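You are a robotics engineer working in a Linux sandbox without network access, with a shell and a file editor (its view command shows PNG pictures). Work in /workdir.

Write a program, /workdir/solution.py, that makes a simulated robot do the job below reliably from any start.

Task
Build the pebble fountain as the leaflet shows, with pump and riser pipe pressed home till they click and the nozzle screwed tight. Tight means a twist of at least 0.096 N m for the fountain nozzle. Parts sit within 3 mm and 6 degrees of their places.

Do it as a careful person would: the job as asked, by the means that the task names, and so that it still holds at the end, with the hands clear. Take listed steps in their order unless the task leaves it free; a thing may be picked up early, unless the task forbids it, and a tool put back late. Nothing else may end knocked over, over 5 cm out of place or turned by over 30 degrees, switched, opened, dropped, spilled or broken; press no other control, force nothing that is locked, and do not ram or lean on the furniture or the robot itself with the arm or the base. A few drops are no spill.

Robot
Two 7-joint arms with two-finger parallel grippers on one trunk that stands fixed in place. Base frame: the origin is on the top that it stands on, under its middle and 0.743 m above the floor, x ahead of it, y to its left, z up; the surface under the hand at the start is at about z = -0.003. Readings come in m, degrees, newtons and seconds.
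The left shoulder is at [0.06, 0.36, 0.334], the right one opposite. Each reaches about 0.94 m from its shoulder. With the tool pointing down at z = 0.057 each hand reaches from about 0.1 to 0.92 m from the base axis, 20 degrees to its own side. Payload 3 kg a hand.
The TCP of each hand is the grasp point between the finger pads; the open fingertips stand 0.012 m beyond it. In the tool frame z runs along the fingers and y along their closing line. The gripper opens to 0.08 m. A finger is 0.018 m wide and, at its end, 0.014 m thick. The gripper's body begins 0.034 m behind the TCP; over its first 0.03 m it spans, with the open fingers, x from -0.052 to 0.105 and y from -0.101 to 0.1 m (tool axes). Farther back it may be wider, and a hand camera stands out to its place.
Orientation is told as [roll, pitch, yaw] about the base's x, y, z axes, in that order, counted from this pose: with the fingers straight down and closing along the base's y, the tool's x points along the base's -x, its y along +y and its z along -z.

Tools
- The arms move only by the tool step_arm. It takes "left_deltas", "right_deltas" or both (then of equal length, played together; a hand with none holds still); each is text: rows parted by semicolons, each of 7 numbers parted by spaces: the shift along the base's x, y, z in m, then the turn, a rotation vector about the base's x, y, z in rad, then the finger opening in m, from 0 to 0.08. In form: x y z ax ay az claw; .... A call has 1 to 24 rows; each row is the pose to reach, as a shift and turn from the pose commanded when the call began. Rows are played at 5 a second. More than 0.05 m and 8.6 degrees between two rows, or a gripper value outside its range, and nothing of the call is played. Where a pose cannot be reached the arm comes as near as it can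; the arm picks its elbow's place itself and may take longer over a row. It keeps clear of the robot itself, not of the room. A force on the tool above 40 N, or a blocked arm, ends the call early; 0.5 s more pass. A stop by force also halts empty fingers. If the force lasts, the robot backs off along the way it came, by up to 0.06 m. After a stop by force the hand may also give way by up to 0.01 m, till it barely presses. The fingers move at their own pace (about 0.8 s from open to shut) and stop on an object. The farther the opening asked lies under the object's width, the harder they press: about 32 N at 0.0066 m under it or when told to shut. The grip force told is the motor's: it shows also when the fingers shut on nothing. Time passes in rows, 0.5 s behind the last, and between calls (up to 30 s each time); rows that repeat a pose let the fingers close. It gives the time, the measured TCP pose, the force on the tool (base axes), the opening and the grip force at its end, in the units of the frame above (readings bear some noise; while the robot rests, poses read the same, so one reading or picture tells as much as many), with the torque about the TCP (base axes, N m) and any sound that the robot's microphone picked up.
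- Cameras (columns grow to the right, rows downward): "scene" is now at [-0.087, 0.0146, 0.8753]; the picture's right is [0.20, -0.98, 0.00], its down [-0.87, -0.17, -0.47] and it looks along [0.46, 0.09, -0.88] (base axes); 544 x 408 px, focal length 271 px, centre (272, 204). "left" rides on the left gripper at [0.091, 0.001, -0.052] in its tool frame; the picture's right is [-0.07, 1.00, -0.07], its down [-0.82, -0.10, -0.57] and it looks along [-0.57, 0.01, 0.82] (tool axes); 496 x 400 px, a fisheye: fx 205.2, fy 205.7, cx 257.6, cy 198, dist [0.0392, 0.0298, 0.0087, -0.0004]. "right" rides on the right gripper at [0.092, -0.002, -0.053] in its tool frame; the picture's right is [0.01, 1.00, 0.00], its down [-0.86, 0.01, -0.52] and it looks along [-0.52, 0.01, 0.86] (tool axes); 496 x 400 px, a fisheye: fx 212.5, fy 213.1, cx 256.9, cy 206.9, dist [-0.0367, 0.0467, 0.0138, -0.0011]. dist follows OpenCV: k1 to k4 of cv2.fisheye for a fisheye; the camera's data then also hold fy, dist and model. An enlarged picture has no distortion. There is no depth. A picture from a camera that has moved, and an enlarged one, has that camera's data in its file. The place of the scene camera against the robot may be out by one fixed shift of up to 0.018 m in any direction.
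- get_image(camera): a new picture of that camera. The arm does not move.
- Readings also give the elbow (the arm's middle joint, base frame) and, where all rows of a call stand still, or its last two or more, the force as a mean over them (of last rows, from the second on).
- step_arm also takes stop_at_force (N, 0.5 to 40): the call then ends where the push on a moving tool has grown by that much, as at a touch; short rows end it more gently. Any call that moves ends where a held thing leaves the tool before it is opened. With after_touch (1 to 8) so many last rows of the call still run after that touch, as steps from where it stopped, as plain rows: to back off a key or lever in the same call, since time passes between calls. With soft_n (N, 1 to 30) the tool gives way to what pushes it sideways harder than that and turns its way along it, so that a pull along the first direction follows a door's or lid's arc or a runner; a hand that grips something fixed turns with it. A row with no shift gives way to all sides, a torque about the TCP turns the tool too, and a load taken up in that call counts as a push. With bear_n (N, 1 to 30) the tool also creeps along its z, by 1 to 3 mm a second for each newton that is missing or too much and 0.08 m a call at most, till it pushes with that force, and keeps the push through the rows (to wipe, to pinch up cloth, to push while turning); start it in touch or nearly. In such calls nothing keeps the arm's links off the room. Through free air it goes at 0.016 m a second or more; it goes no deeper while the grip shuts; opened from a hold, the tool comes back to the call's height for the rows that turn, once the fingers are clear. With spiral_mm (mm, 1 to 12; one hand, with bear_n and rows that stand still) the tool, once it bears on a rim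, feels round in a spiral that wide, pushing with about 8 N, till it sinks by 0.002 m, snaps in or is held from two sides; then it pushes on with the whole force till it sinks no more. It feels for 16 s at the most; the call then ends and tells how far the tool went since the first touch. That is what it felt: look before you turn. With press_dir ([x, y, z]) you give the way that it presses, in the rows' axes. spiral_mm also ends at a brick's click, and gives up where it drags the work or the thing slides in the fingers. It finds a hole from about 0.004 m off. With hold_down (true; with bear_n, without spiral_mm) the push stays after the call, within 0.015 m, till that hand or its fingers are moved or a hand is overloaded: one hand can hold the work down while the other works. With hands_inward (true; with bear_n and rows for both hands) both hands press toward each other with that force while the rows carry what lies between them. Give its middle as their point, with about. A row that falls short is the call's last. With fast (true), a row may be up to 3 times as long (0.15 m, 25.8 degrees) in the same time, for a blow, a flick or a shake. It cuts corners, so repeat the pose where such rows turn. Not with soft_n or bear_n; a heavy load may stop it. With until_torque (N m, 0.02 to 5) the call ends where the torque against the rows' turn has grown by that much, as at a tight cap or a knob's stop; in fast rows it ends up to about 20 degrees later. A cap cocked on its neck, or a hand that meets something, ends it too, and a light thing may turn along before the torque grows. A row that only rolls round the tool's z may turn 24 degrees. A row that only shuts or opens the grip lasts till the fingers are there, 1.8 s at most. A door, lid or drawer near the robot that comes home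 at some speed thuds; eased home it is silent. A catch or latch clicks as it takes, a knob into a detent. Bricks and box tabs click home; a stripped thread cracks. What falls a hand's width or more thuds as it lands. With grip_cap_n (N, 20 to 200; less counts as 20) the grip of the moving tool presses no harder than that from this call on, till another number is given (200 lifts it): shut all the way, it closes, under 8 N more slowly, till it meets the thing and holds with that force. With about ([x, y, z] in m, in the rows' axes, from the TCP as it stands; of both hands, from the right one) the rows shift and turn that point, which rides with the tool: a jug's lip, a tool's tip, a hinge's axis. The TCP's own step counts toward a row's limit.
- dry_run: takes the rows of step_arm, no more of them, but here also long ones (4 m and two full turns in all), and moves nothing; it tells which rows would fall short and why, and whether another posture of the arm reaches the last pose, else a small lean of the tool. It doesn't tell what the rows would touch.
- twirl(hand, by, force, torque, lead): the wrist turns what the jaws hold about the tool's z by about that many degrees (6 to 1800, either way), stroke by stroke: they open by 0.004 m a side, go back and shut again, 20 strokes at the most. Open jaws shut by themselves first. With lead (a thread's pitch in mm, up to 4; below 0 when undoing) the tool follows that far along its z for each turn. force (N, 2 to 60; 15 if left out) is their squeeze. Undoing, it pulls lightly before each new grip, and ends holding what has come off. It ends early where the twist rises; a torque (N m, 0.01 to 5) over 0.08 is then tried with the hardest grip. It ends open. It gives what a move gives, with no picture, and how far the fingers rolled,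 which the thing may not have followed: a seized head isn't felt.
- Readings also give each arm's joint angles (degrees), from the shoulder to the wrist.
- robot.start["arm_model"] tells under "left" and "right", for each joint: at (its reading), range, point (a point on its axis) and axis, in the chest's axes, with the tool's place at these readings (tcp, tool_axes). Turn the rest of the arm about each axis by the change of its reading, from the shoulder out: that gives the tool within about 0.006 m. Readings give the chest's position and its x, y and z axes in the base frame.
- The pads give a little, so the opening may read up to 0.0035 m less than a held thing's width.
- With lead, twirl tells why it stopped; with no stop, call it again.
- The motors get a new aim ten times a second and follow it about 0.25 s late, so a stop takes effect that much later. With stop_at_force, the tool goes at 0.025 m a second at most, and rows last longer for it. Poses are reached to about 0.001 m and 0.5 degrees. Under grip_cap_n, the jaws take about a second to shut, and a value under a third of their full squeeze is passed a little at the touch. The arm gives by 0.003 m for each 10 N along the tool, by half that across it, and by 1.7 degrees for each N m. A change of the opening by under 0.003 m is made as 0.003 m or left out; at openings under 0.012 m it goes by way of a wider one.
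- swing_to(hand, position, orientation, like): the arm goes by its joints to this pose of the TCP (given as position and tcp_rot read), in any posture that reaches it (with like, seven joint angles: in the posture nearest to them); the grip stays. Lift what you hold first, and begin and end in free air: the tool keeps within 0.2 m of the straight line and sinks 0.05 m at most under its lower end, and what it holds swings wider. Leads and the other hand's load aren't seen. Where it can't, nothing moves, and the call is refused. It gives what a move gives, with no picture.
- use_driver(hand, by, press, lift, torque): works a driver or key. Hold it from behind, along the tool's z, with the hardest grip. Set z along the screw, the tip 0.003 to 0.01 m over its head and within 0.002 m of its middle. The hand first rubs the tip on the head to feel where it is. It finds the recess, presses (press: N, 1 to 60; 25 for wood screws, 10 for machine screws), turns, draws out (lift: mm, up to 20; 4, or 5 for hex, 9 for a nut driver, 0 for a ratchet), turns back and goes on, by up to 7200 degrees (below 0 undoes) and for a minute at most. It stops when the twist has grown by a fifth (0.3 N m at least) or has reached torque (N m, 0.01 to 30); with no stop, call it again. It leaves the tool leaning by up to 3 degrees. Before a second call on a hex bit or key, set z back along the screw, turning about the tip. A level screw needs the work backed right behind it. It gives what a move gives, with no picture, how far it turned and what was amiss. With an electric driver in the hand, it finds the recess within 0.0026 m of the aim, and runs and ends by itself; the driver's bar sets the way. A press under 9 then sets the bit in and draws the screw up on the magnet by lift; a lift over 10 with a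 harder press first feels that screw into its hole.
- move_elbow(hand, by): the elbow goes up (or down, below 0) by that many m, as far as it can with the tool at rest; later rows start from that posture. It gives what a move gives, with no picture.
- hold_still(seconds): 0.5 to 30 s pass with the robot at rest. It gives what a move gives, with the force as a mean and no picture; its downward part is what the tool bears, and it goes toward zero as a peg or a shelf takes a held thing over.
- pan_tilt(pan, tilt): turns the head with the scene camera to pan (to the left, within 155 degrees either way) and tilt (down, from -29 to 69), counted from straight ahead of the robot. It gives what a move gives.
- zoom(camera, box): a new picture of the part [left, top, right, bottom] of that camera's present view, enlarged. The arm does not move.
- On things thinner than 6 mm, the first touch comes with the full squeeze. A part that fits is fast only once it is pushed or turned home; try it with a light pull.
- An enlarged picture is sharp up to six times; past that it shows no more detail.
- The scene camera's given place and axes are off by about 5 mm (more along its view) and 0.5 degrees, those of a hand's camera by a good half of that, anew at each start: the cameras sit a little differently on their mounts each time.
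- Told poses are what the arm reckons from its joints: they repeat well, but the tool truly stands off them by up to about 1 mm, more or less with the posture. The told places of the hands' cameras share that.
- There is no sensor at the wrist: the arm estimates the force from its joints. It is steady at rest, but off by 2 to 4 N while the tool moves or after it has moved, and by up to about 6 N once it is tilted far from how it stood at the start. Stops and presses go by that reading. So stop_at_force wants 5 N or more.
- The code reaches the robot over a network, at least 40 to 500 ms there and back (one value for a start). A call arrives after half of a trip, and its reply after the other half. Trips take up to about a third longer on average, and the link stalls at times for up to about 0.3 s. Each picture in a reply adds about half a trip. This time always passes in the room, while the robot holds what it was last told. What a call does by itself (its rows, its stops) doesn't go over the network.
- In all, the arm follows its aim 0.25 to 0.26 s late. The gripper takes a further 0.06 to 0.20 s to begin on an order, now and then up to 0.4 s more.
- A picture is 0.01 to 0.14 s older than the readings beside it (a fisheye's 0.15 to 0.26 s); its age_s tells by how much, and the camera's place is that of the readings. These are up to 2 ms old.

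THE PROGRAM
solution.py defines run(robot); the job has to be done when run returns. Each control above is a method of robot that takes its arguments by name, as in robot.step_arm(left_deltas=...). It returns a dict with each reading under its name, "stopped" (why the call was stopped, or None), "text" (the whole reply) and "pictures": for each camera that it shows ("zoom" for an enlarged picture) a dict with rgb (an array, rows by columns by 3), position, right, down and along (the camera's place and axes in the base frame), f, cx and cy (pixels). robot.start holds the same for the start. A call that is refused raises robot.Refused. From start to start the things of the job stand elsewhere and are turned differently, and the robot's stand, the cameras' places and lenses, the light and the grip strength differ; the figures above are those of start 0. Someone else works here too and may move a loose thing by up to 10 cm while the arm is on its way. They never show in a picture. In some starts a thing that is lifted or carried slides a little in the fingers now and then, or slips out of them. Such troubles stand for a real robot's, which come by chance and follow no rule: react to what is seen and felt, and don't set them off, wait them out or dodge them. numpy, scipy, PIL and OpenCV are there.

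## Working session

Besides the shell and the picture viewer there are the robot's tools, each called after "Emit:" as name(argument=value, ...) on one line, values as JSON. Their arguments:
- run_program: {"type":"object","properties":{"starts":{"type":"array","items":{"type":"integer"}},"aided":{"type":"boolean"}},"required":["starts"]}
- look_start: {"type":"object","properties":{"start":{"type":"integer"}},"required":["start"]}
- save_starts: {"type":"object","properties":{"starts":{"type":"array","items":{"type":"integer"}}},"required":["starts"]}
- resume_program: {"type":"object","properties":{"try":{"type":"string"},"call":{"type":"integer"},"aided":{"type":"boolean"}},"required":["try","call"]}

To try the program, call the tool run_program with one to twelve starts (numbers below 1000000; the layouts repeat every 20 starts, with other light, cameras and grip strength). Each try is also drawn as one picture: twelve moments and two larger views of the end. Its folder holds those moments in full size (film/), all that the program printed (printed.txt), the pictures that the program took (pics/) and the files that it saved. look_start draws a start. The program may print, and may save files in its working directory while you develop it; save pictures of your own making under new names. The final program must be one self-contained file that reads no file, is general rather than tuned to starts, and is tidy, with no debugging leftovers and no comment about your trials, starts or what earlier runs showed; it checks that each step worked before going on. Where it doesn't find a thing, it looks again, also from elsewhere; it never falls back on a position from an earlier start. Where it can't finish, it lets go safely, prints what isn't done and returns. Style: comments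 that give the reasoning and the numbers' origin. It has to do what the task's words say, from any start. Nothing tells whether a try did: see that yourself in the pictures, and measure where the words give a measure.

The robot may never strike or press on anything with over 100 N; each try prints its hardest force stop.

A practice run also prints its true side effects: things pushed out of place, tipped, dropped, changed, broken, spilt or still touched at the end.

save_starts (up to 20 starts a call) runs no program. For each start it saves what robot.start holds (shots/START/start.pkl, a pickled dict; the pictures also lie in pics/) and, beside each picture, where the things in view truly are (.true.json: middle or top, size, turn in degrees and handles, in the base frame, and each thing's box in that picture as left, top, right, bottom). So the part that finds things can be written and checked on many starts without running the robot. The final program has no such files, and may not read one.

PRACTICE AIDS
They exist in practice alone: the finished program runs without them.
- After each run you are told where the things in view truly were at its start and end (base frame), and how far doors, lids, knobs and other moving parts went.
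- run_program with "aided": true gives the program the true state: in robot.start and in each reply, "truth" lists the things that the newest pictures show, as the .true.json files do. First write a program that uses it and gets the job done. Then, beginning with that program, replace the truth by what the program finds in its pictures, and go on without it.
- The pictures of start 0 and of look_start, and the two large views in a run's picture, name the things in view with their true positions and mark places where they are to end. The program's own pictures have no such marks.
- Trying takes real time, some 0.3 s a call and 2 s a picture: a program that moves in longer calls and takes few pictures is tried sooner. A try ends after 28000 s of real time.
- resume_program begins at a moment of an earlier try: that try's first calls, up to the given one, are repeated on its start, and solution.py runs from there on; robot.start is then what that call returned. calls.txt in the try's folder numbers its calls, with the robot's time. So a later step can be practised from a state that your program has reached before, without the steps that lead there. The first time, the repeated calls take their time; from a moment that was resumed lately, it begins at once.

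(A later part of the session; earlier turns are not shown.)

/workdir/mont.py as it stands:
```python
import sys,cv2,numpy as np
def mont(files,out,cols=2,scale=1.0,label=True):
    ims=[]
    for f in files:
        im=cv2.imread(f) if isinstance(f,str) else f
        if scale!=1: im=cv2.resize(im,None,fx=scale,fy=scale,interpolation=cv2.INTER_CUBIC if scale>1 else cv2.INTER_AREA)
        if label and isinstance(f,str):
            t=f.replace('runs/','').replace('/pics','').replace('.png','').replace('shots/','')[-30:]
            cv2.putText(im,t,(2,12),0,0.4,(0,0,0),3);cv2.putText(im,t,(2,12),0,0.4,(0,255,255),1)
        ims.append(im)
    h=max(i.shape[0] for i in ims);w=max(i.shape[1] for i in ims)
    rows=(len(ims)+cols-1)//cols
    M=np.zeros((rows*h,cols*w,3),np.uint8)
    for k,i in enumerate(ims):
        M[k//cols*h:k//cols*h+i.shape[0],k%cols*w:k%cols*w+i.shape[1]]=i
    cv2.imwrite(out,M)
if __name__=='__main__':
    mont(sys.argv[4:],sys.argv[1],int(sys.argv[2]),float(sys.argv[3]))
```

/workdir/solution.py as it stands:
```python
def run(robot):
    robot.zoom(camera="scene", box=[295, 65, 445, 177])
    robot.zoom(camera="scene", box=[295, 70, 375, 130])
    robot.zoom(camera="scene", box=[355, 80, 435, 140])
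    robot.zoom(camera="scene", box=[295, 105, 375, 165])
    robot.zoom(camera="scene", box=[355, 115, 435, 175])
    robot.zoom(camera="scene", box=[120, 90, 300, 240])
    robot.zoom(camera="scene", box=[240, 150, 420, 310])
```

View /workdir/tmp/a.png

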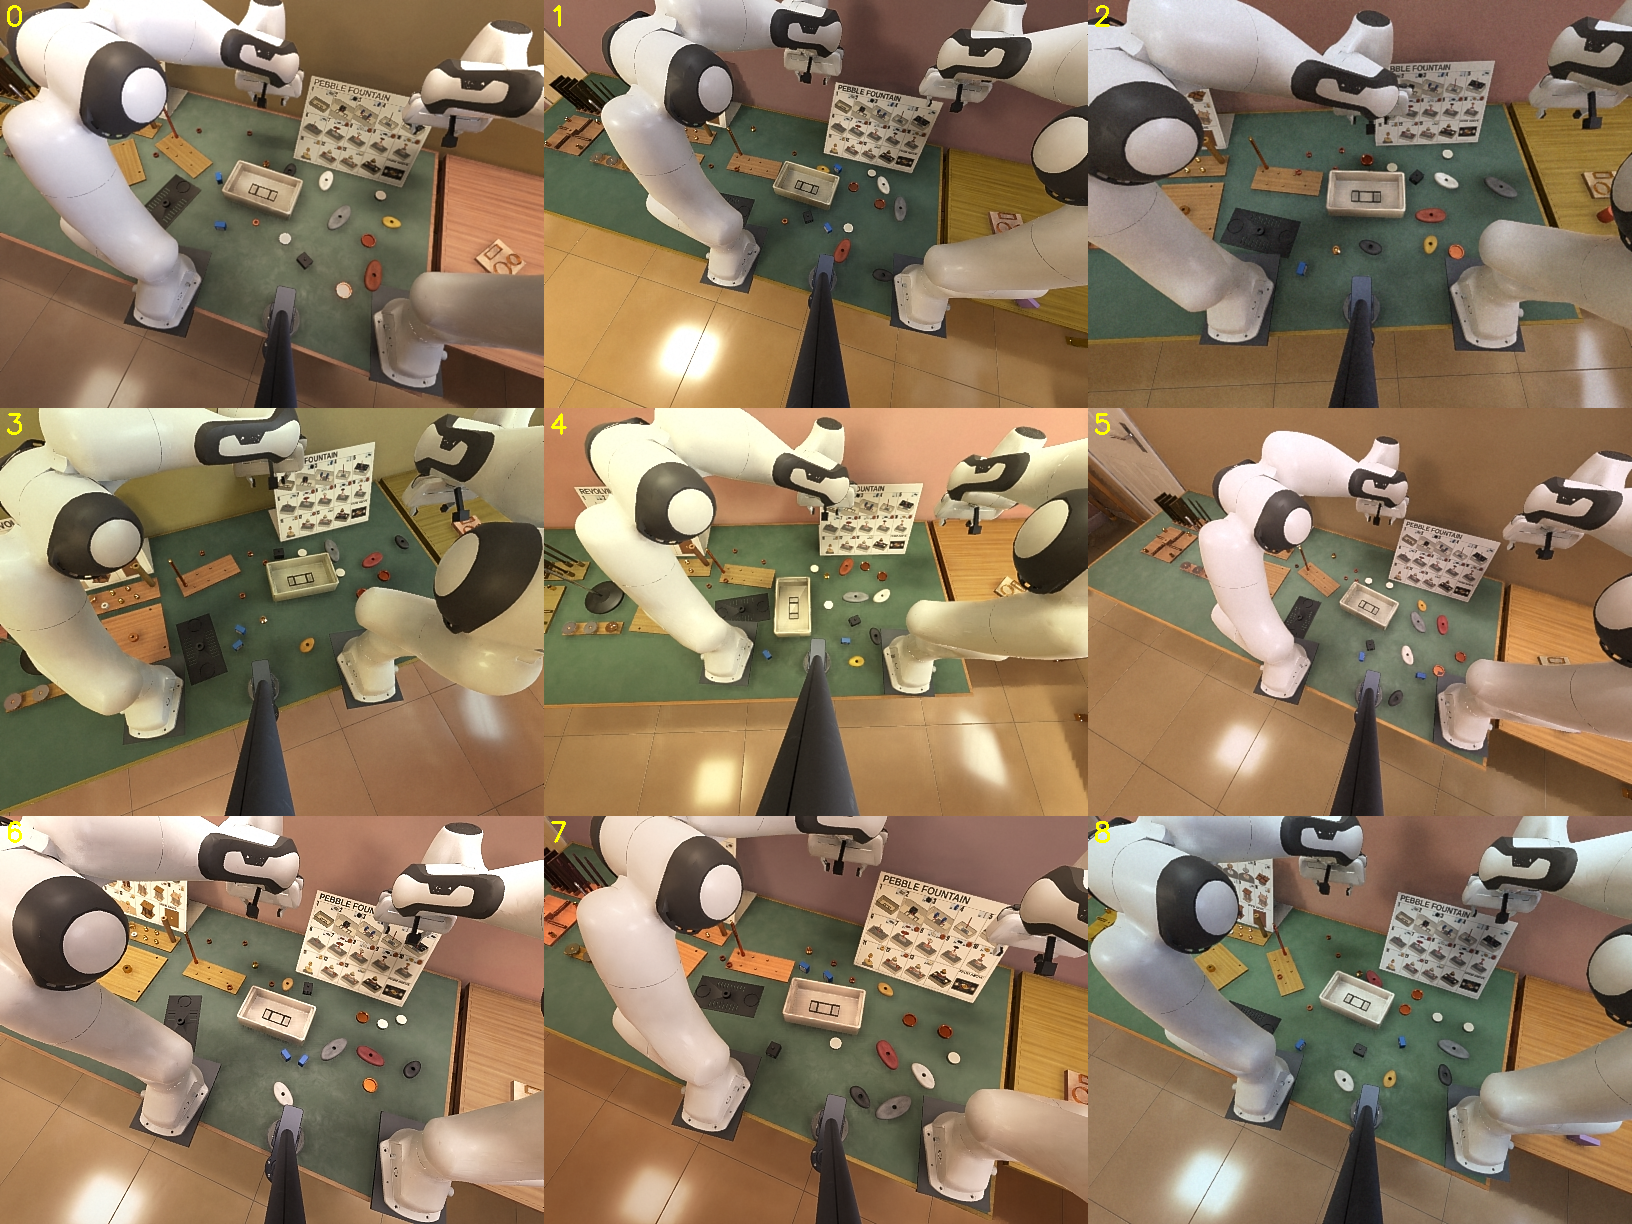

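View /workdir/tmp/b.png

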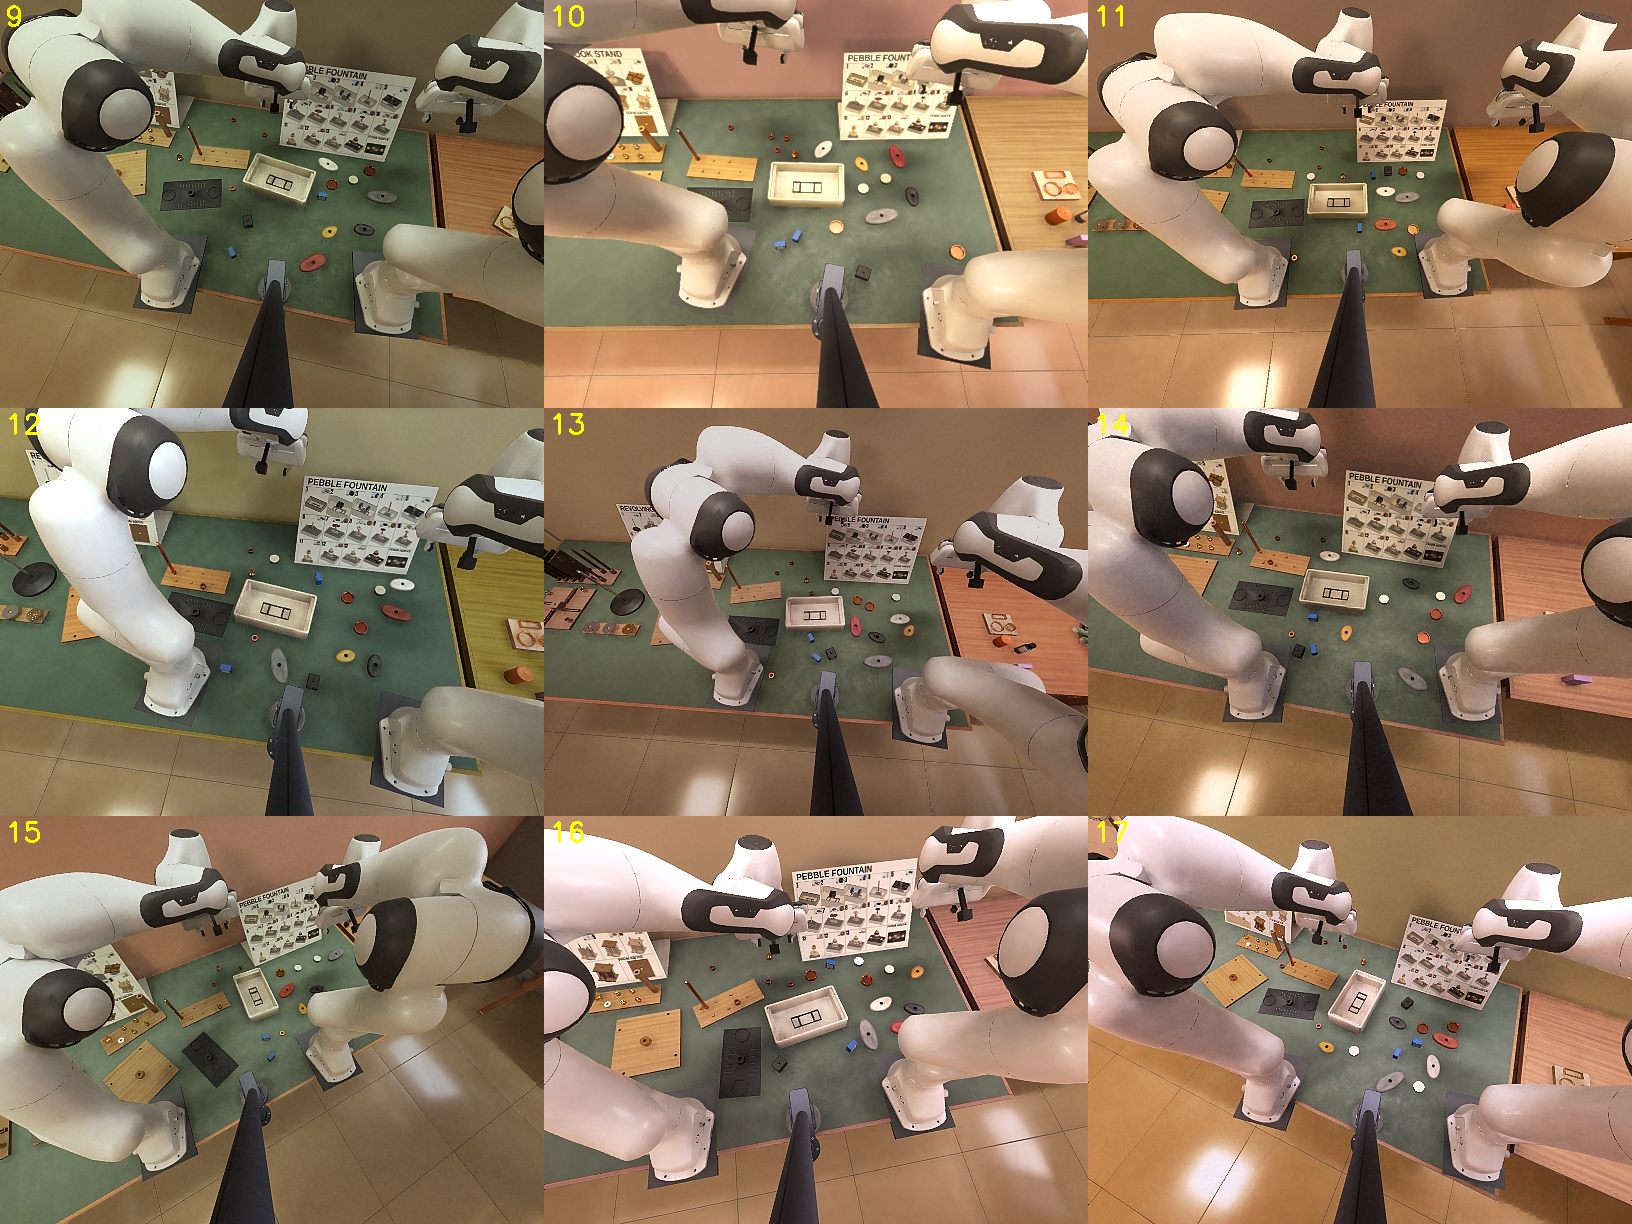

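```bash
cd /workdir; cat > truth.py <<'E'
import json
def truth(i):
    T={}
    for c in ['scene','left','right']:
        for t in json.load(open(f'/workdir/shots/{i}/pics/000_{c}.true.json'))['things']:
            T[(t['name'],tuple(t['centre']))]=t
    return list(T.values())
E
python3 - <<'E'
from truth import truth
import numpy as np
from collections import defaultdict
D=defaultdict(list)
for i in range(20):
    for t in truth(i):
        D[t['name']].append(t['centre']+t['size']+[t['tilt']]+t['foot_top_z'])
        if set(t)-{'name','centre','size','yaw','tilt','foot_top_z','box'}: print(t)
np.set_printoptions(suppress=True,precision=3,linewidth=200)
for k,v in D.items():
    v=np.array(v);print(k,len(v));print('  ',v.min(0));print('  ',v.max(0))
for i in range(20):
    T=truth(i)
    print(i,[(t['centre'],t['yaw'],t['foot_top_z'][0]) for t in T if t['name'] in('fountain basin','fountain deck')],[t['centre'] for t in T if t['name']=='spacer ring' and t['foot_top_z'][0]>T[0]['foot_top_z'][0]+0.002])
try:
    import matplotlib; print('mpl')
except Exception as e: print(e)
import cv2
im=np.full((900,1400,3),255,np.uint8)
def P(x,y): return (int(750-y*1000),int(850-x*1000))
col={'fountain basin':(0,0,0),'filter cartridge':(255,0,0),'fountain deck':(100,100,100),'candle cup':(0,100,255),'tea light':(200,200,0),'spacer ring':(0,0,255)}
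for k,v in D.items():
    for r in v: cv2.circle(im,P(r[0],r[1]),8 if 'fountain' in k else 4,col.get(k,(0,160,0)),-1)
for y in(.36,-.36,0): cv2.circle(im,P(.06 if y else 0,y),80 if y else 30,(0,0,0),1)
for x in np.arange(0,.81,.1): cv2.line(im,P(x,.75),P(x,-.65),(220,220,220));cv2.putText(im,'%.1f'%x,P(x,.74),0,.5,(0,0,0))
for y in np.arange(-.6,.71,.1): cv2.line(im,P(0,y),P(.8,y),(220,220,220));cv2.putText(im,'%.1f'%y,P(.82,y),0,.5,(0,0,0))
cv2.imwrite('tmp/a.png',cv2.resize(im,None,fx=.75,fy=.75,interpolation=cv2.INTER_AREA))
E
pip list 2>/dev/null; which gcc g++ cc
```

```text
fountain basin 20
   [ 0.227 -0.2    0.021  0.243  0.14   0.06   0.    -0.009  0.051]
   [0.443 0.143 0.031 0.26  0.15  0.064 0.    0.    0.063]
filter cartridge 40
   [ 0.021 -0.439  0.007  0.019  0.034  0.032  0.    -0.009  0.023]
   [0.547 0.315 0.017 0.02  0.036 0.034 0.    0.    0.033]
fountain deck 20
   [ 0.174  0.12   0.     0.226  0.124  0.019  0.    -0.009  0.01 ]
   [0.378 0.52  0.01  0.242 0.132 0.02  0.    0.    0.019]
candle cup 40
   [ 0.118 -0.537 -0.003  0.044  0.044  0.012  0.    -0.009  0.003]
   [0.525 0.013 0.006 0.047 0.047 0.013 0.    0.    0.013]
tea light 40
   [ 0.145 -0.574 -0.002  0.035  0.035  0.015  0.    -0.009  0.006]
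   [0.616 0.192 0.008 0.038 0.038 0.016 0.    0.    0.016]
grey pebble 20
   [ 0.036 -0.684 -0.001  0.112  0.049  0.017  0.    -0.009  0.008]
   [0.515 0.064 0.009 0.12  0.053 0.018 0.    0.    0.018]
spacer ring 75
   [ 0.194 -0.214 -0.004  0.021  0.021  0.011  0.    -0.009  0.002]
   [0.77  0.619 0.016 0.022 0.022 0.012 0.    0.01  0.021]
red pebble 20
   [ 0.091 -0.511 -0.001  0.096  0.047  0.017  0.    -0.009  0.008]
   [0.533 0.067 0.009 0.103 0.05  0.018 0.    0.    0.018]
white pebble 20
   [ 0.094 -0.628 -0.001  0.084  0.044  0.016  0.    -0.009  0.007]
   [0.561 0.139 0.008 0.09  0.047 0.017 0.    0.    0.017]
black pebble 20
   [ 0.012 -0.666 -0.001  0.071  0.04   0.016  0.    -0.009  0.007]
   [0.519 0.063 0.008 0.076 0.043 0.017 0.    0.    0.017]
yellow pebble 5
   [ 0.08  -0.334  0.     0.061  0.038  0.015  0.    -0.007  0.008]
   [0.486 0.089 0.008 0.063 0.04  0.016 0.    0.    0.016]
0 [([0.407, 0.142, 0.028], -100.0, -0.003), ([0.295, 0.474, 0.007], -22.0, -0.003)] []
1 [([0.375, 0.143, 0.03], -98.0, -0.002), ([0.208, 0.479, 0.008], -91.0, -0.002)] [[0.402, 0.487, 0.014]]
2 [([0.367, -0.01, 0.024], -91.0, -0.007), ([0.235, 0.338, 0.003], -102.0, -0.007)] [[0.462, 0.237, 0.009]]
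3 [([0.393, -0.2, 0.028], -86.0, -0.003), ([0.174, 0.204, 0.007], 13.0, -0.003)] []
4 [([0.227, 0.113, 0.025], 5.0, -0.006), ([0.21, 0.339, 0.004], -77.0, -0.006)] [[0.344, 0.434, 0.009]]
5 [([0.384, 0.085, 0.021], -107.0, -0.009), ([0.255, 0.391, 0.001], 174.0, -0.009)] []
6 [([0.374, 0.134, 0.021], -96.0, -0.009), ([0.264, 0.456, 0.001], 17.0, -0.009)] [[0.447, 0.339, 0.006]]
7 [([0.375, 0.102, 0.027], -88.0, -0.005), ([0.347, 0.456, 0.005], -88.0, -0.005)] [[0.471, 0.493, 0.011]]
8 [([0.41, 0.115, 0.026], -106.0, -0.006), ([0.237, 0.52, 0.004], 81.0, -0.006)] [[0.466, 0.46, 0.01]]
9 [([0.406, 0.021, 0.022], -105.0, -0.008), ([0.325, 0.361, 0.001], 100.0, -0.008)] []
10 [([0.336, 0.132, 0.03], -81.0, 0.0), ([0.224, 0.416, 0.009], 100.0, 0.0)] []
11 [([0.314, 0.058, 0.024], -92.0, -0.007), ([0.281, 0.336, 0.002], -89.0, -0.007)] []
12 [([0.325, 0.124, 0.031], -90.0, 0.0), ([0.244, 0.393, 0.01], -88.0, 0.0)] [[0.35, 0.406, 0.016]]
13 [([0.337, 0.098, 0.027], -79.0, -0.005), ([0.222, 0.373, 0.005], -85.0, -0.005)] []
14 [([0.361, 0.104, 0.027], -98.0, -0.004), ([0.347, 0.399, 0.006], -98.0, -0.004)] [[0.51, 0.385, 0.012]]
15 [([0.423, -0.178, 0.025], 178.0, -0.005), ([0.22, 0.12, 0.004], 24.0, -0.005)] [[0.438, 0.0, 0.01]]
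16 [([0.33, -0.063, 0.031], -80.0, 0.0), ([0.221, 0.176, 0.01], 174.0, 0.0)] [[0.441, 0.174, 0.016]]
17 [([0.443, 0.139, 0.031], 167.0, -0.001), ([0.378, 0.431, 0.009], -85.0, -0.001)] []
18 [([0.369, 0.103, 0.021], -101.0, -0.009), ([0.315, 0.423, 0.0], -104.0, -0.009)] []
19 [([0.402, 0.095, 0.028], -98.0, -0.003), ([0.366, 0.378, 0.007], -112.0, -0.003)] [[0.545, 0.383, 0.013]]
No module named 'matplotlib'which: no gcc in (/usr/local/sbin:/usr/local/bin:/usr/sbin:/usr/bin:/sbin:/bin)
which: no g++ in (/usr/local/sbin:/usr/local/bin:/usr/sbin:/usr/bin:/sbin:/bin)
which: no cc in (/usr/local/sbin:/usr/local/bin:/usr/sbin:/usr/bin:/sbin:/bin)
```

View /workdir/tmp/a.png

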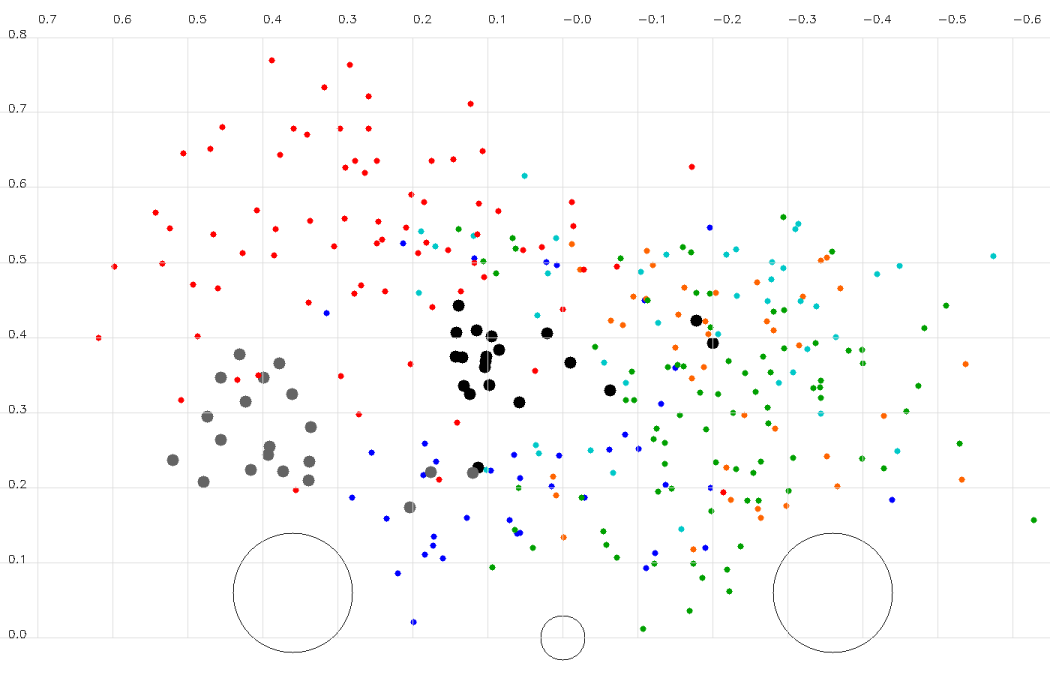

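```bash
cd /workdir; cat > base0.py <<'E'
import numpy as np, cv2, time, pickle
from scipy.spatial.transform import Rotation as Rot
R0=np.diag([-1.,1,-1])
def RR(yaw,pitch=0,roll=0): return Rot.from_euler('xyz',[roll,pitch,yaw],degrees=True).as_matrix()@R0
class B:
    def __init__(s,robot):
        s.r=robot; s.last=robot.start; s.claw={h:robot.start[h+'_gripper_width'] for h in('left','right')}
    def pose(s,h):
        e=s.last[h+'_tcp_rot']
        return np.array(s.last[h+'_position']),RR(e[2],e[1],e[0])
    def show(s,h,tag=''):
        L=s.last
        print(tag,h,L['clock'],L[h+'_position'],L[h+'_tcp_rot'],'F',L[h+'_contact_force'],'T',L[h+'_wrist_torque'],'w',L[h+'_gripper_width'],L[h+'_gripper_force'],'q',L[h+'_joint angles'],L['stopped'],{k:v for k,v in L.items() if k not in s.r.start})
    def move(s,h,p=None,R=None,claw=None,step=.045,hold=0,**kw):
        p0,Ra=s.pose(h)
        if p is None: p=p0
        if R is None: R=Ra
        if claw is not None: s.claw[h]=claw
        d=np.array(p)-p0; w=Rot.from_matrix(R@Ra.T).as_rotvec()
        n=int(max(1,np.ceil(np.linalg.norm(d)/step),np.ceil(np.degrees(np.linalg.norm(w))/8)))
        k=0
        while k<n:
            m=min(24-hold,n-k)
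            rows=[np.r_[d*j/n,w*j/n,s.claw[h]] for j in range(1,m+1)]
            rows+=[rows[-1]]*hold
            s.last=s.r.step_arm(**{h+'_deltas':';'.join(' '.join('%.5f'%v for v in r) for r in rows)},**kw)
            k+=m
            if s.last['stopped']: break
        return s.last
E
cat base0.py > solution.py; cat >> solution.py <<'E'
def run(robot):
    b=B(robot)
    print([t['name'] for t in robot.start['truth']] if isinstance(robot.start['truth'],list) else robot.start['truth'])
    t=time.time()
    r=b.move('right',[0.45,-0.55,0.3])
    print(time.time()-t,r['text'][:1500],r.keys(),r['pictures'].keys())
    t=time.time()
    r=robot.pan_tilt(pan=-14,tilt=46)
    print(time.time()-t,r['pictures'].keys())
    t=time.time()
    r=robot.zoom(camera='scene',box=[200,150,344,258])
    print(time.time()-t,r['text'],r.keys(),r['pictures'].keys())
    t=time.time()
    r=robot.dry_run(left_deltas='-0.404 0.319 -0.236 0 0 0 0.08')
    print(time.time()-t,r['text'],r.keys())
    r=robot.dry_run(left_deltas='-0.2 0.2 -0.236 0 0 0 0.08')
    print(r['text'],r.keys())
    t=time.time()
    r=robot.swing_to(hand='right',position=[0.60,-0.27,0.2],orientation=[0,-20,0])
    print(time.time()-t,r['text'][:200],r['pictures'].keys())
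    t=time.time()
    r=robot.get_image(camera='right')
    print(time.time()-t,r['text'][:200],r.keys())
    r=robot.zoom(camera='right',box=[150,100,400,300])
    print({k:(v if k!='rgb' else v.shape) for k,v in r['pictures']['zoom'].items()})
    r=robot.zoom(camera='right',box=[200,60,300,160])
    print({k:(v if k!='rgb' else v.shape) for k,v in r['pictures']['zoom'].items()})
E
```

```text
(no output)
```

Emit:
run_program(starts=[0], aided=true)

```text
start 0: the program ran to its end; ended at 5 s after 9 calls; force stops 0; side effects: none; picture: runs/003_start0/film.png
truly, at the start (base frame, m): fountain basin middle [0.407, 0.142, 0.028], turned -100.0 degrees; filter cartridge middle [0.433, 0.315, 0.014], turned -65.0 degrees; filter cartridge middle [0.247, 0.255, 0.014], turned 7.0 degrees; fountain deck middle [0.295, 0.474, 0.007], turned -22.0 degrees; candle cup middle [0.118, -0.174, 0.004], turned -132.0 degrees; tea light middle [0.478, -0.278, 0.005], turned -15.0 degrees; candle cup middle [0.297, -0.242, 0.004], turned 72.0 degrees; tea light middle [0.246, 0.032, 0.005], turned 12.0 degrees; grey pebble middle [0.361, -0.14, 0.006], turned 149.0 degrees; spacer ring middle [0.495, 0.598, 0.003], turned -51.0 degrees; red pebble middle [0.183, -0.261, 0.006], turned -8.0 degrees; spacer ring middle [0.652, 0.47, 0.003], turned 73.0 degrees; white pebble middle [0.506, -0.077, 0.006], turned 171.0 degrees; spacer ring middle [0.679, 0.259, 0.003], turned 88.0 degrees; black pebble middle [0.519, 0.063, 0.006], turned -14.0 degrees; spacer ring middle [0.287, 0.141, 0.003], turned -160.0 degrees
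truly, at the end (base frame, m): fountain basin middle [0.407, 0.142, 0.028], turned -100.0 degrees; filter cartridge middle [0.433, 0.315, 0.014], turned -65.0 degrees; filter cartridge middle [0.247, 0.255, 0.014], turned 7.0 degrees; fountain deck middle [0.295, 0.474, 0.007], turned -22.0 degrees; candle cup middle [0.118, -0.174, 0.004], turned -132.0 degrees; tea light middle [0.478, -0.278, 0.005], turned -15.0 degrees; candle cup middle [0.297, -0.242, 0.004], turned 72.0 degrees; tea light middle [0.246, 0.032, 0.005], turned 12.0 degrees; grey pebble middle [0.361, -0.14, 0.006], turned 149.0 degrees; spacer ring middle [0.495, 0.598, 0.003], turned -51.0 degrees; red pebble middle [0.183, -0.261, 0.006], turned -8.0 degrees; spacer ring middle [0.652, 0.47, 0.003], turned 73.0 degrees; white pebble middle [0.506, -0.077, 0.006], turned 171.0 degrees; spacer ring middle [0.679, 0.259, 0.003], turned 88.0 degrees; black pebble middle [0.519, 0.063, 0.006], turned -14.0 degrees; spacer ring middle [0.287, 0.141, 0.003], turned -160.0 degrees
 11.7, 4.2, 115.8, -1.1, 52.6, 20.6]
left_elbow: [0.1971, 0.3149, 0.6269]
right_position: [0.4498, -0.5504, 0.2999]
right_tcp_rot: [0.2, 0.0, 0.1]
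right_contact_force: [1.5, 0.1, -0.2]
right_wrist_torque: [-0.06, 0.16, -0.07]
right_gripper_width: 0.08
right_gripper_force: 0.0
right_joint angles: [-12.4, -17.9, -13.2, 142.4, -4.7, 55.1, -22.5]
right_elbow: [0.0359, -0.3738, 0.6588]
right joints allow a turn about the tool's z of: [150.0, -230.0]
chest position: [-0.0, 0.0, 0.3341]
chest axes: [[1.0, -0.0001, 0.0], [0.0001, 1.0, 0.0], [0.0, 0.0, 1.0]]
head pan, tilt: [11.3, 62.0] dict_keys(['stopped', 'text', 'clock', 'left_position', 'left_tcp_rot', 'left_contact_force', 'left_wrist_torque', 'left_gripper_width', 'left_gripper_force', 'left_joint angles', 'left_elbow', 'right_position', 'right_tcp_rot', 'right_contact_force', 'right_wrist_torque', 'right_gripper_width', 'right_gripper_force', 'right_joint angles', 'right_elbow', "right joints allow a turn about the tool's z of", 'chest position', 'chest axes', 'head pan, tilt', 'truth', 'pictures']) dict_keys([])
0.5465991497039795 dict_keys([])
0.3340275287628174 3.78 times; it has an f, cx and cy of its own dict_keys(['stopped', 'text', '3.78 times; it has an f, cx and cy of its own', 'truth', 'pictures']) dict_keys(['zoom'])
0.23308491706848145 left hand would fall short: row 1 (row 1: joint 4 at its end (1 is at the shoulder); short by 0.123 m and 0.0 degrees; another posture of the arm reaches the last pose) dict_keys(['stopped', 'text', 'left hand would fall short', 'truth', 'pictures'])
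every row is in reach dict_keys(['stopped', 'text', 'every row is in reach', 'truth', 'pictures'])
0.7610912322998047 clock: 5.1
left_position: [0.6122, 0.1606, 0.2514]
left_tcp_rot: [0.0, 0.0, 0.0]
left_contact_force: [0.0, -0.4, -0.2]
left_wrist_torque: [0.01, 0.05, 0.03]
left_gripper_width: 0.08
left_gripper_force dict_keys([])
0.5428082942962646 taken dict_keys(['stopped', 'text', 'taken', 'truth', 'pictures'])
{'position': array([ 0.4956, -0.2717,  0.2181]), 'right': array([-0.0084,  1.    , -0.0067]), 'down': array([0.6289, 0.0105, 0.7774]), 'along': array([ 0.7774,  0.0023, -0.629 ]), 'f': 329.5, 'cx': 202.0, 'cy': 264.3, 'age_s': 0.232, 'rgb': (496, 496, 3)}
{'position': array([ 0.4956, -0.2717,  0.2181]), 'right': array([-0.0086,  1.    , -0.0065]), 'down': array([0.6287, 0.0104, 0.7775]), 'along': array([ 0.7775,  0.0026, -0.6289]), 'f': 786.2, 'cx': 280.8, 'cy': 672.0, 'age_s': 0.219, 'rgb': (496, 496, 3)}
```

```bash
cd /workdir; d=$(ls -d runs/* | tail -1); cut -c1-900 $d/printed.txt; ls $d/pics; cat $d/calls.txt
```

```text
['fountain basin', 'filter cartridge', 'filter cartridge', 'fountain deck', 'candle cup', 'tea light', 'candle cup', 'tea light', 'grey pebble', 'spacer ring', 'red pebble', 'spacer ring', 'white pebble', 'spacer ring', 'black pebble', 'spacer ring']
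0.8089354038238525 clock: 1.8
left_position: [0.6122, 0.16, 0.2514]
left_tcp_rot: [0.0, 0.0, -0.1]
left_contact_force: [-0.4, -0.7, 0.1]
left_wrist_torque: [0.03, -0.04, 0.01]
left_gripper_width: 0.08
left_gripper_force: 0.0
left_joint angles: [15.8, 11.7, 4.2, 115.8, -1.1, 52.6, 20.6]
left_elbow: [0.1971, 0.3149, 0.6269]
right_position: [0.4498, -0.5504, 0.2999]
right_tcp_rot: [0.2, 0.0, 0.1]
right_contact_force: [1.5, 0.1, -0.2]
right_wrist_torque: [-0.06, 0.16, -0.07]
right_gripper_width: 0.08
right_gripper_force: 0.0
right_joint angles: [-12.4, -17.9, -13.2, 142.4, -4.7, 55.1, -22.5]
right_elbow: [0.0359, -0.3738, 0.6588]
right joints allow a turn about the tool's z of: [150.0, -230.0]
chest position: [-0.0, 0.0, 0.3341]
chest axes: [[1.0, -0.0001, 0.0], [0.0001, 1.0, 0.0], [0.0, 0.0, 1.0]]
head pan, tilt: [11.3, 62.0] dict_keys(['stopped', 'text', 'clock', 'left_position', 'left_tcp_rot', 'left_contact_force', 'left_wrist_torque', 'left_gripper_width', 'left_gripper_force', 'left_joint angles', 'left_elbow', 'right_position', 'right_tcp_rot', 'right_contact_force', 'right_wrist_torque', 'right_gripper_width', 'right_gripper_force', 'right_joint angles', 'right_elbow', "right joints allow a turn about the tool's z of", 'chest position', 'chest axes', 'head pan, tilt', 'truth', 'pictures']) dict_keys([])
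0.5465991497039795 dict_keys([])
0.3340275287628174 3.78 times; it has an f, cx and cy of its own dict_keys(['stopped', 'text', '3.78 times; it has an f, cx and cy of its own', 'truth', 'pictures']) dict_keys(['zoom'])
0.23308491706848145 left hand would fall short: row 1 (row 1: joint 4 at its end (1 is at the shoulder); short by 0.123 m and 0.0 degrees; another posture of the arm reaches the last pose) dict_keys(['stopped', 'text', 'left hand would fall short', 'truth', 'pictures'])
every row is in reach dict_keys(['stopped', 'text', 'every row is in reach', 'truth', 'pictures'])
0.7610912322998047 clock: 5.1
left_position: [0.6122, 0.1606, 0.2514]
left_tcp_rot: [0.0, 0.0, 0.0]
left_contact_force: [0.0, -0.4, -0.2]
left_wrist_torque: [0.01, 0.05, 0.03]
left_gripper_width: 0.08
left_gripper_force dict_keys([])
0.5428082942962646 taken dict_keys(['stopped', 'text', 'taken', 'truth', 'pictures'])
{'position': array([ 0.4956, -0.2717,  0.2181]), 'right': array([-0.0084,  1.    , -0.0067]), 'down': array([0.6289, 0.0105, 0.7774]), 'along': array([ 0.7774,  0.0023, -0.629 ]), 'f': 329.5, 'cx': 202.0, 'cy': 264.3, 'age_s': 0.232, 'rgb': (496, 496, 3)}
{'position': array([ 0.4956, -0.2717,  0.2181]), 'right': array([-0.0086,  1.    , -0.0065]), 'down': array([0.6287, 0.0104, 0.7775]), 'along': array([ 0.7775,  0.0026, -0.6289]), 'f': 786.2, 'cx': 280.8, 'cy': 672.0, 'age_s': 0.219, 'rgb': (496, 496, 3)}
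000_left.json
000_left.png
000_right.json
000_right.png
000_scene.json
000_scene.png
003_zoom.json
003_zoom.png
008_right.json
008_right.png
009_zoom.json
009_zoom.png
010_zoom.json
010_zoom.png
1 1.8 s step_arm
2 3.1 s pan_tilt
3 3.2 s zoom
4 3.3 s dry_run
5 3.4 s dry_run
6 5.1 s swing_to
7 5.2 s get_image
8 5.3 s zoom
9 5.4 s zoom
```

```bash
cd /workdir; python3 mont.py tmp/a.png 2 1 runs/003_start0/pics/003_zoom.png runs/003_start0/pics/008_right.png
```

```text
(no output)
```

View /workdir/tmp/a.png

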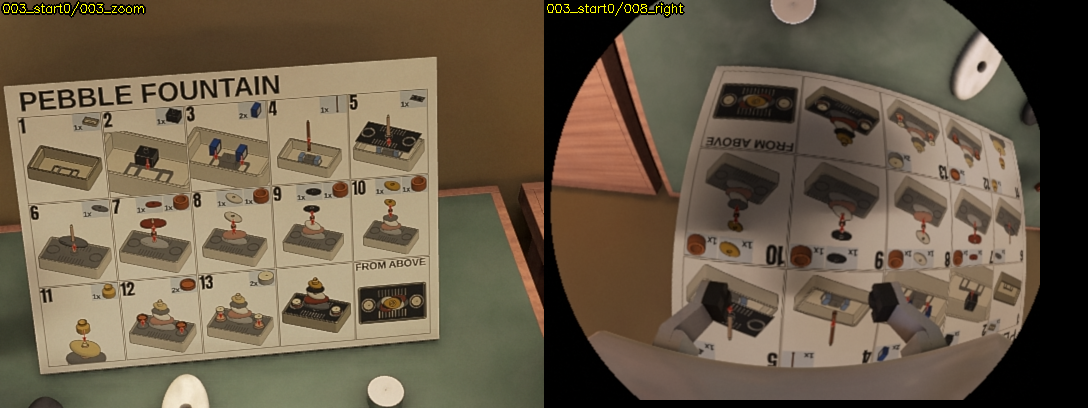

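```bash
cd /workdir; cat >> base0.py <<'E'
def proj(c,P):
    d=np.atleast_2d(P)-np.array(c['position']); x,y,z=d@c['right'],d@c['down'],d@c['along']
    if 'dist' in c:
        r=np.hypot(x,y)+1e-12; t=np.arctan2(r,z); k=c['dist']; td=t*(1+k[0]*t**2+k[1]*t**4+k[2]*t**6+k[3]*t**8)
        return np.c_[c['cx']+c['f']*td*x/r,c['cy']+c['fy']*td*y/r]
    return np.c_[c['cx']+c['f']*x/z,c['cy']+c['f']*y/z]
def back(c,u,v,z):
    d=np.array(c['right'])*(u-c['cx'])/c['f']+np.array(c['down'])*(v-c['cy'])/c['f']+np.array(c['along'])
    return np.array(c['position'])+d*(z-c['position'][2])/d[2]
def zoomat(robot,h,P,size):
    c=robot.get_image(camera=h)['pictures'][h]
    u,v=proj(c,P)[0]
    return robot.zoom(camera=h,box=[int(u-size/2),int(v-size/2),int(u+size/2),int(v+size/2)])['pictures']['zoom']
E
python3 - <<'E'
from base0 import *
import json
c=json.load(open('runs/002_start0/pics/007_zoom.json'))
print('pump',back(c,(1053-762)/1.4,392/1.4,.03),'nozzle',back(c,(915-762)/1.4,50/1.4,.008))
c=json.load(open('runs/002_start0/pics/006_zoom.json'))
print('pipe',back(c,253/1.4,180/1.4,.008))
E
```

```text
pump [ 0.17737188 -0.03905947  0.03      ] nozzle [0.53595102 0.16285708 0.008     ]
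pipe [0.59653315 0.55828417 0.008     ]
```

```bash
cd /workdir; cat base0.py > solution.py; cat >> solution.py <<'E'
def run(robot):
    b=B(robot)
    b.last=robot.swing_to(hand='right',position=[0.60,-0.27,0.2],orientation=[0,-20,0])
    robot.zoom(camera='right',box=[160,65,260,165])
    robot.zoom(camera='right',box=[250,70,350,170])
    b.move('left',[0.5,0.4,0.3])
    b.move('right',[0.55,-0.27,0.3])
    b.move('right',[0.66,-0.12,0.27])
    robot.zoom(camera='right',box=[150,130,370,290])
    b.move('right',[0.45,-0.2,0.3],RR(0))
    def vis(h,P,yaw,dz=0.08,size=90,backoff=0.0):
        P=np.array(P); R=RR(yaw)
        p0,_=b.pose(h)
        T=P+[0,0,dz]+R[:,0]*backoff
        b.move(h,[p0[0],p0[1],.25]); b.move(h,[T[0],T[1],.25],R); b.move(h,T,R); b.show(h)
        zoomat(robot,h,P,size)
    vis('right',[.177,-.039,.015],60,size=110)
    vis('right',[.177,-.039,.015],150,size=110)
    vis('right',[.297,-.242,.005],60,size=110)
    vis('right',[.246,.032,.005],60,size=110)
    vis('right',[.361,-.14,.005],59,size=220)
    b.move('right',[.361,-.14,.3]);b.move('right',[0.4,-0.4,0.3],RR(0))
    vis('left',[.177,-.039,.015],-120,size=110)
    vis('left',[.177,-.039,.015],-30,size=110)
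    vis('left',[.536,.163,.005],-60,dz=.1,size=70)
    vis('left',[.433,.315,.014],-40,size=90)
    vis('left',[.433,.315,.014],100,size=90)
    vis('left',[.679,.259,.003],0,size=70)
    vis('left',[.5965,.558,.02],20,dz=.12,size=80,backoff=.09)
    zoomat(robot,'left',[.5965,.558,.16],80)
    zoomat(robot,'left',[.5965,.558,.08],240)
    vis('left',[.295,.474,.003],20,dz=.2,size=240,backoff=-.1)
    zoomat(robot,'left',[.295,.474,.003],80)
    vis('left',[.407,.142,.003],-10,dz=.14,size=340,backoff=0)
    zoomat(robot,'left',[.407,.142,.003],130)
E
```

```text
(no output)
```

Emit:
run_program(starts=[0], aided=true)

```text
start 0: the program crashed; ended at 86 s after 72 calls; force stops 0; side effects: none; picture: runs/004_start0/film.png
truly, at the start (base frame, m): fountain basin middle [0.407, 0.142, 0.028], turned -100.0 degrees; filter cartridge middle [0.433, 0.315, 0.014], turned -65.0 degrees; filter cartridge middle [0.247, 0.255, 0.014], turned 7.0 degrees; fountain deck middle [0.295, 0.474, 0.007], turned -22.0 degrees; candle cup middle [0.118, -0.174, 0.004], turned -132.0 degrees; tea light middle [0.478, -0.278, 0.005], turned -15.0 degrees; candle cup middle [0.297, -0.242, 0.004], turned 72.0 degrees; tea light middle [0.246, 0.032, 0.005], turned 12.0 degrees; grey pebble middle [0.361, -0.14, 0.006], turned 149.0 degrees; spacer ring middle [0.495, 0.598, 0.003], turned -51.0 degrees; red pebble middle [0.183, -0.261, 0.006], turned -8.0 degrees; spacer ring middle [0.652, 0.47, 0.003], turned 73.0 degrees; white pebble middle [0.506, -0.077, 0.006], turned 171.0 degrees; spacer ring middle [0.679, 0.259, 0.003], turned 88.0 degrees; black pebble middle [0.519, 0.063, 0.006], turned -14.0 degrees; spacer ring middle [0.287, 0.141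, 0.003], turned -160.0 degrees
truly, at the end (base frame, m): fountain basin middle [0.407, 0.142, 0.028], turned -100.0 degrees; filter cartridge middle [0.433, 0.315, 0.014], turned -65.0 degrees; filter cartridge middle [0.247, 0.255, 0.014], turned 7.0 degrees; fountain deck middle [0.295, 0.474, 0.007], turned -22.0 degrees; candle cup middle [0.118, -0.174, 0.004], turned -132.0 degrees; tea light middle [0.478, -0.278, 0.005], turned -15.0 degrees; candle cup middle [0.297, -0.242, 0.004], turned 72.0 degrees; tea light middle [0.246, 0.032, 0.005], turned 12.0 degrees; grey pebble middle [0.361, -0.14, 0.006], turned 149.0 degrees; spacer ring middle [0.495, 0.598, 0.003], turned -51.0 degrees; red pebble middle [0.183, -0.261, 0.006], turned -8.0 degrees; spacer ring middle [0.652, 0.47, 0.003], turned 73.0 degrees; white pebble middle [0.506, -0.077, 0.006], turned 171.0 degrees; spacer ring middle [0.679, 0.259, 0.003], turned 88.0 degrees; black pebble middle [0.519, 0.063, 0.006], turned -14.0 degrees; spacer ring middle [0.287, 0.141, 0.003], turned -160.0 degrees
ght joints allow a turn about the tool's z of": [190.0, -180.0]}
 left 47.4 [0.1776, -0.0397, 0.095] [0.0, 0.0, -120.1] F [1.6, 0.4, 0.5] T [-0.06, 0.19, 0.07] w 0.08 0.0 q [53.8, 7.9, 18.3, 153.0, -7.4, 19.6, -41.2] None {"left joints allow a turn about the tool's z of": [210.0, -170.0]}
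 left 53.4 [0.1765, -0.0396, 0.0952] [0.0, 0.3, -30.1] F [0.6, -1.1, 0.2] T [0.13, 0.05, 0.09] w 0.08 0.0 q [39.3, 8.9, 31.7, 152.8, -12.8, 20.4, 52.7] None {"left joints allow a turn about the tool's z of": [300.0, -70.0]}
 left 59.1 [0.5351, 0.1627, 0.1047] [-0.1, 0.0, -60.0] F [0.2, -0.1, 0.1] T [0.04, 0.07, 0.13] w 0.08 0.2 q [21.7, 17.3, 0.8, 134.5, -0.4, 28.2, -37.2] None {"left joints allow a turn about the tool's z of": [210.0, -200.0]}
 left 65.4 [0.4315, 0.3156, 0.093] [-0.2, -0.2, -39.8] F [1.2, -0.8, 0.4] T [0.12, 0.15, 0.07] w 0.08 0.1 q [14.8, 3.1, -7.6, 160.7, 2.4, 16.2, -34.9] None {"left joints allow a turn about the tool's z of": [170.0, -150.0]}
 left 73.3 [0.4327, 0.315, 0.0937] [0.2, -0.1, 100.1] F [0.5, 0.2, 0.1] T [0.03, 0.04, 0.07] w 0.08 0.1 q [-14.9, 3.2, 20.8, 160.3, -4.0, 17.0, 109.8] None {"left joints allow a turn about the tool's z of": [360.0, -10.0]}
 left 80.3 [0.6788, 0.2597, 0.0846] [-0.1, 0.1, -0.2] F [0.8, -0.6, 0.6] T [0.15, 0.11, 0.01] w 0.08 0.0 q [-4.7, 34.8, 14.3, 109.4, -13.2, 37.5, 17.6] None {"left joints allow a turn about the tool's z of": [250.0, -140.0]}
 left 85.6 [0.5124, 0.5277, 0.1399] [0.1, -0.1, 20.0] F [-0.1, -0.4, 0.2] T [-0.01, 0.03, 0.02] w 0.08 0.1 q [-22.8, 8.3, 2.4, 141.0, -1.0, 30.7, 0.4] None {"left joints allow a turn about the tool's z of": [250.0, -120.0]}
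Traceback (most recent call last):
  File "solution.py", line 72, in run
    zoomat(robot,'left',[.5965,.558,.16],80)
    ~~~~~~^^^^^^^^^^^^^^^^^^^^^^^^^^^^^^^^^^
  File "solution.py", line 42, in zoomat
    return robot.zoom(camera=h,box=[int(u-size/2),int(v-size/2),int(u+size/2),int(v+size/2)])['pictures']['zoom']
           ~~~~~~~~~~^^^^^^^^^^^^^^^^^^^^^^^^^^^^^^^^^^^^^^^^^^^^^^^^^^^^^^^^^^^^^^^^^^^^^^^^
Refused: 405 is not a number from 0 to 400
```

```bash
cd /workdir; d=$(ls -d runs/* | tail -1); python3 - $d <<'E'
import sys,glob,cv2
from mont import mont
f=sorted(glob.glob(sys.argv[1]+'/pics/*zoom.png'))
print([x[-12:-9] for x in f])
ims=[cv2.imread(x)[::-1,::-1].copy() for x in f]
mont(ims[:3],'tmp/a.png',3);mont(ims[3:15],'tmp/b.png',4,0.8);mont(ims[15:],'tmp/c.png',3)
E
```

```text
['002', '003', '008', '015', '021', '027', '033', '039', '048', '054', '060', '066', '072', '078', '084']Traceback (most recent call last):
  File "<stdin>", line 6, in <module>
  File "/workdir/mont.py", line 11, in mont
    h=max(i.shape[0] for i in ims);w=max(i.shape[1] for i in ims)
ValueError: max() iterable argument is empty
```

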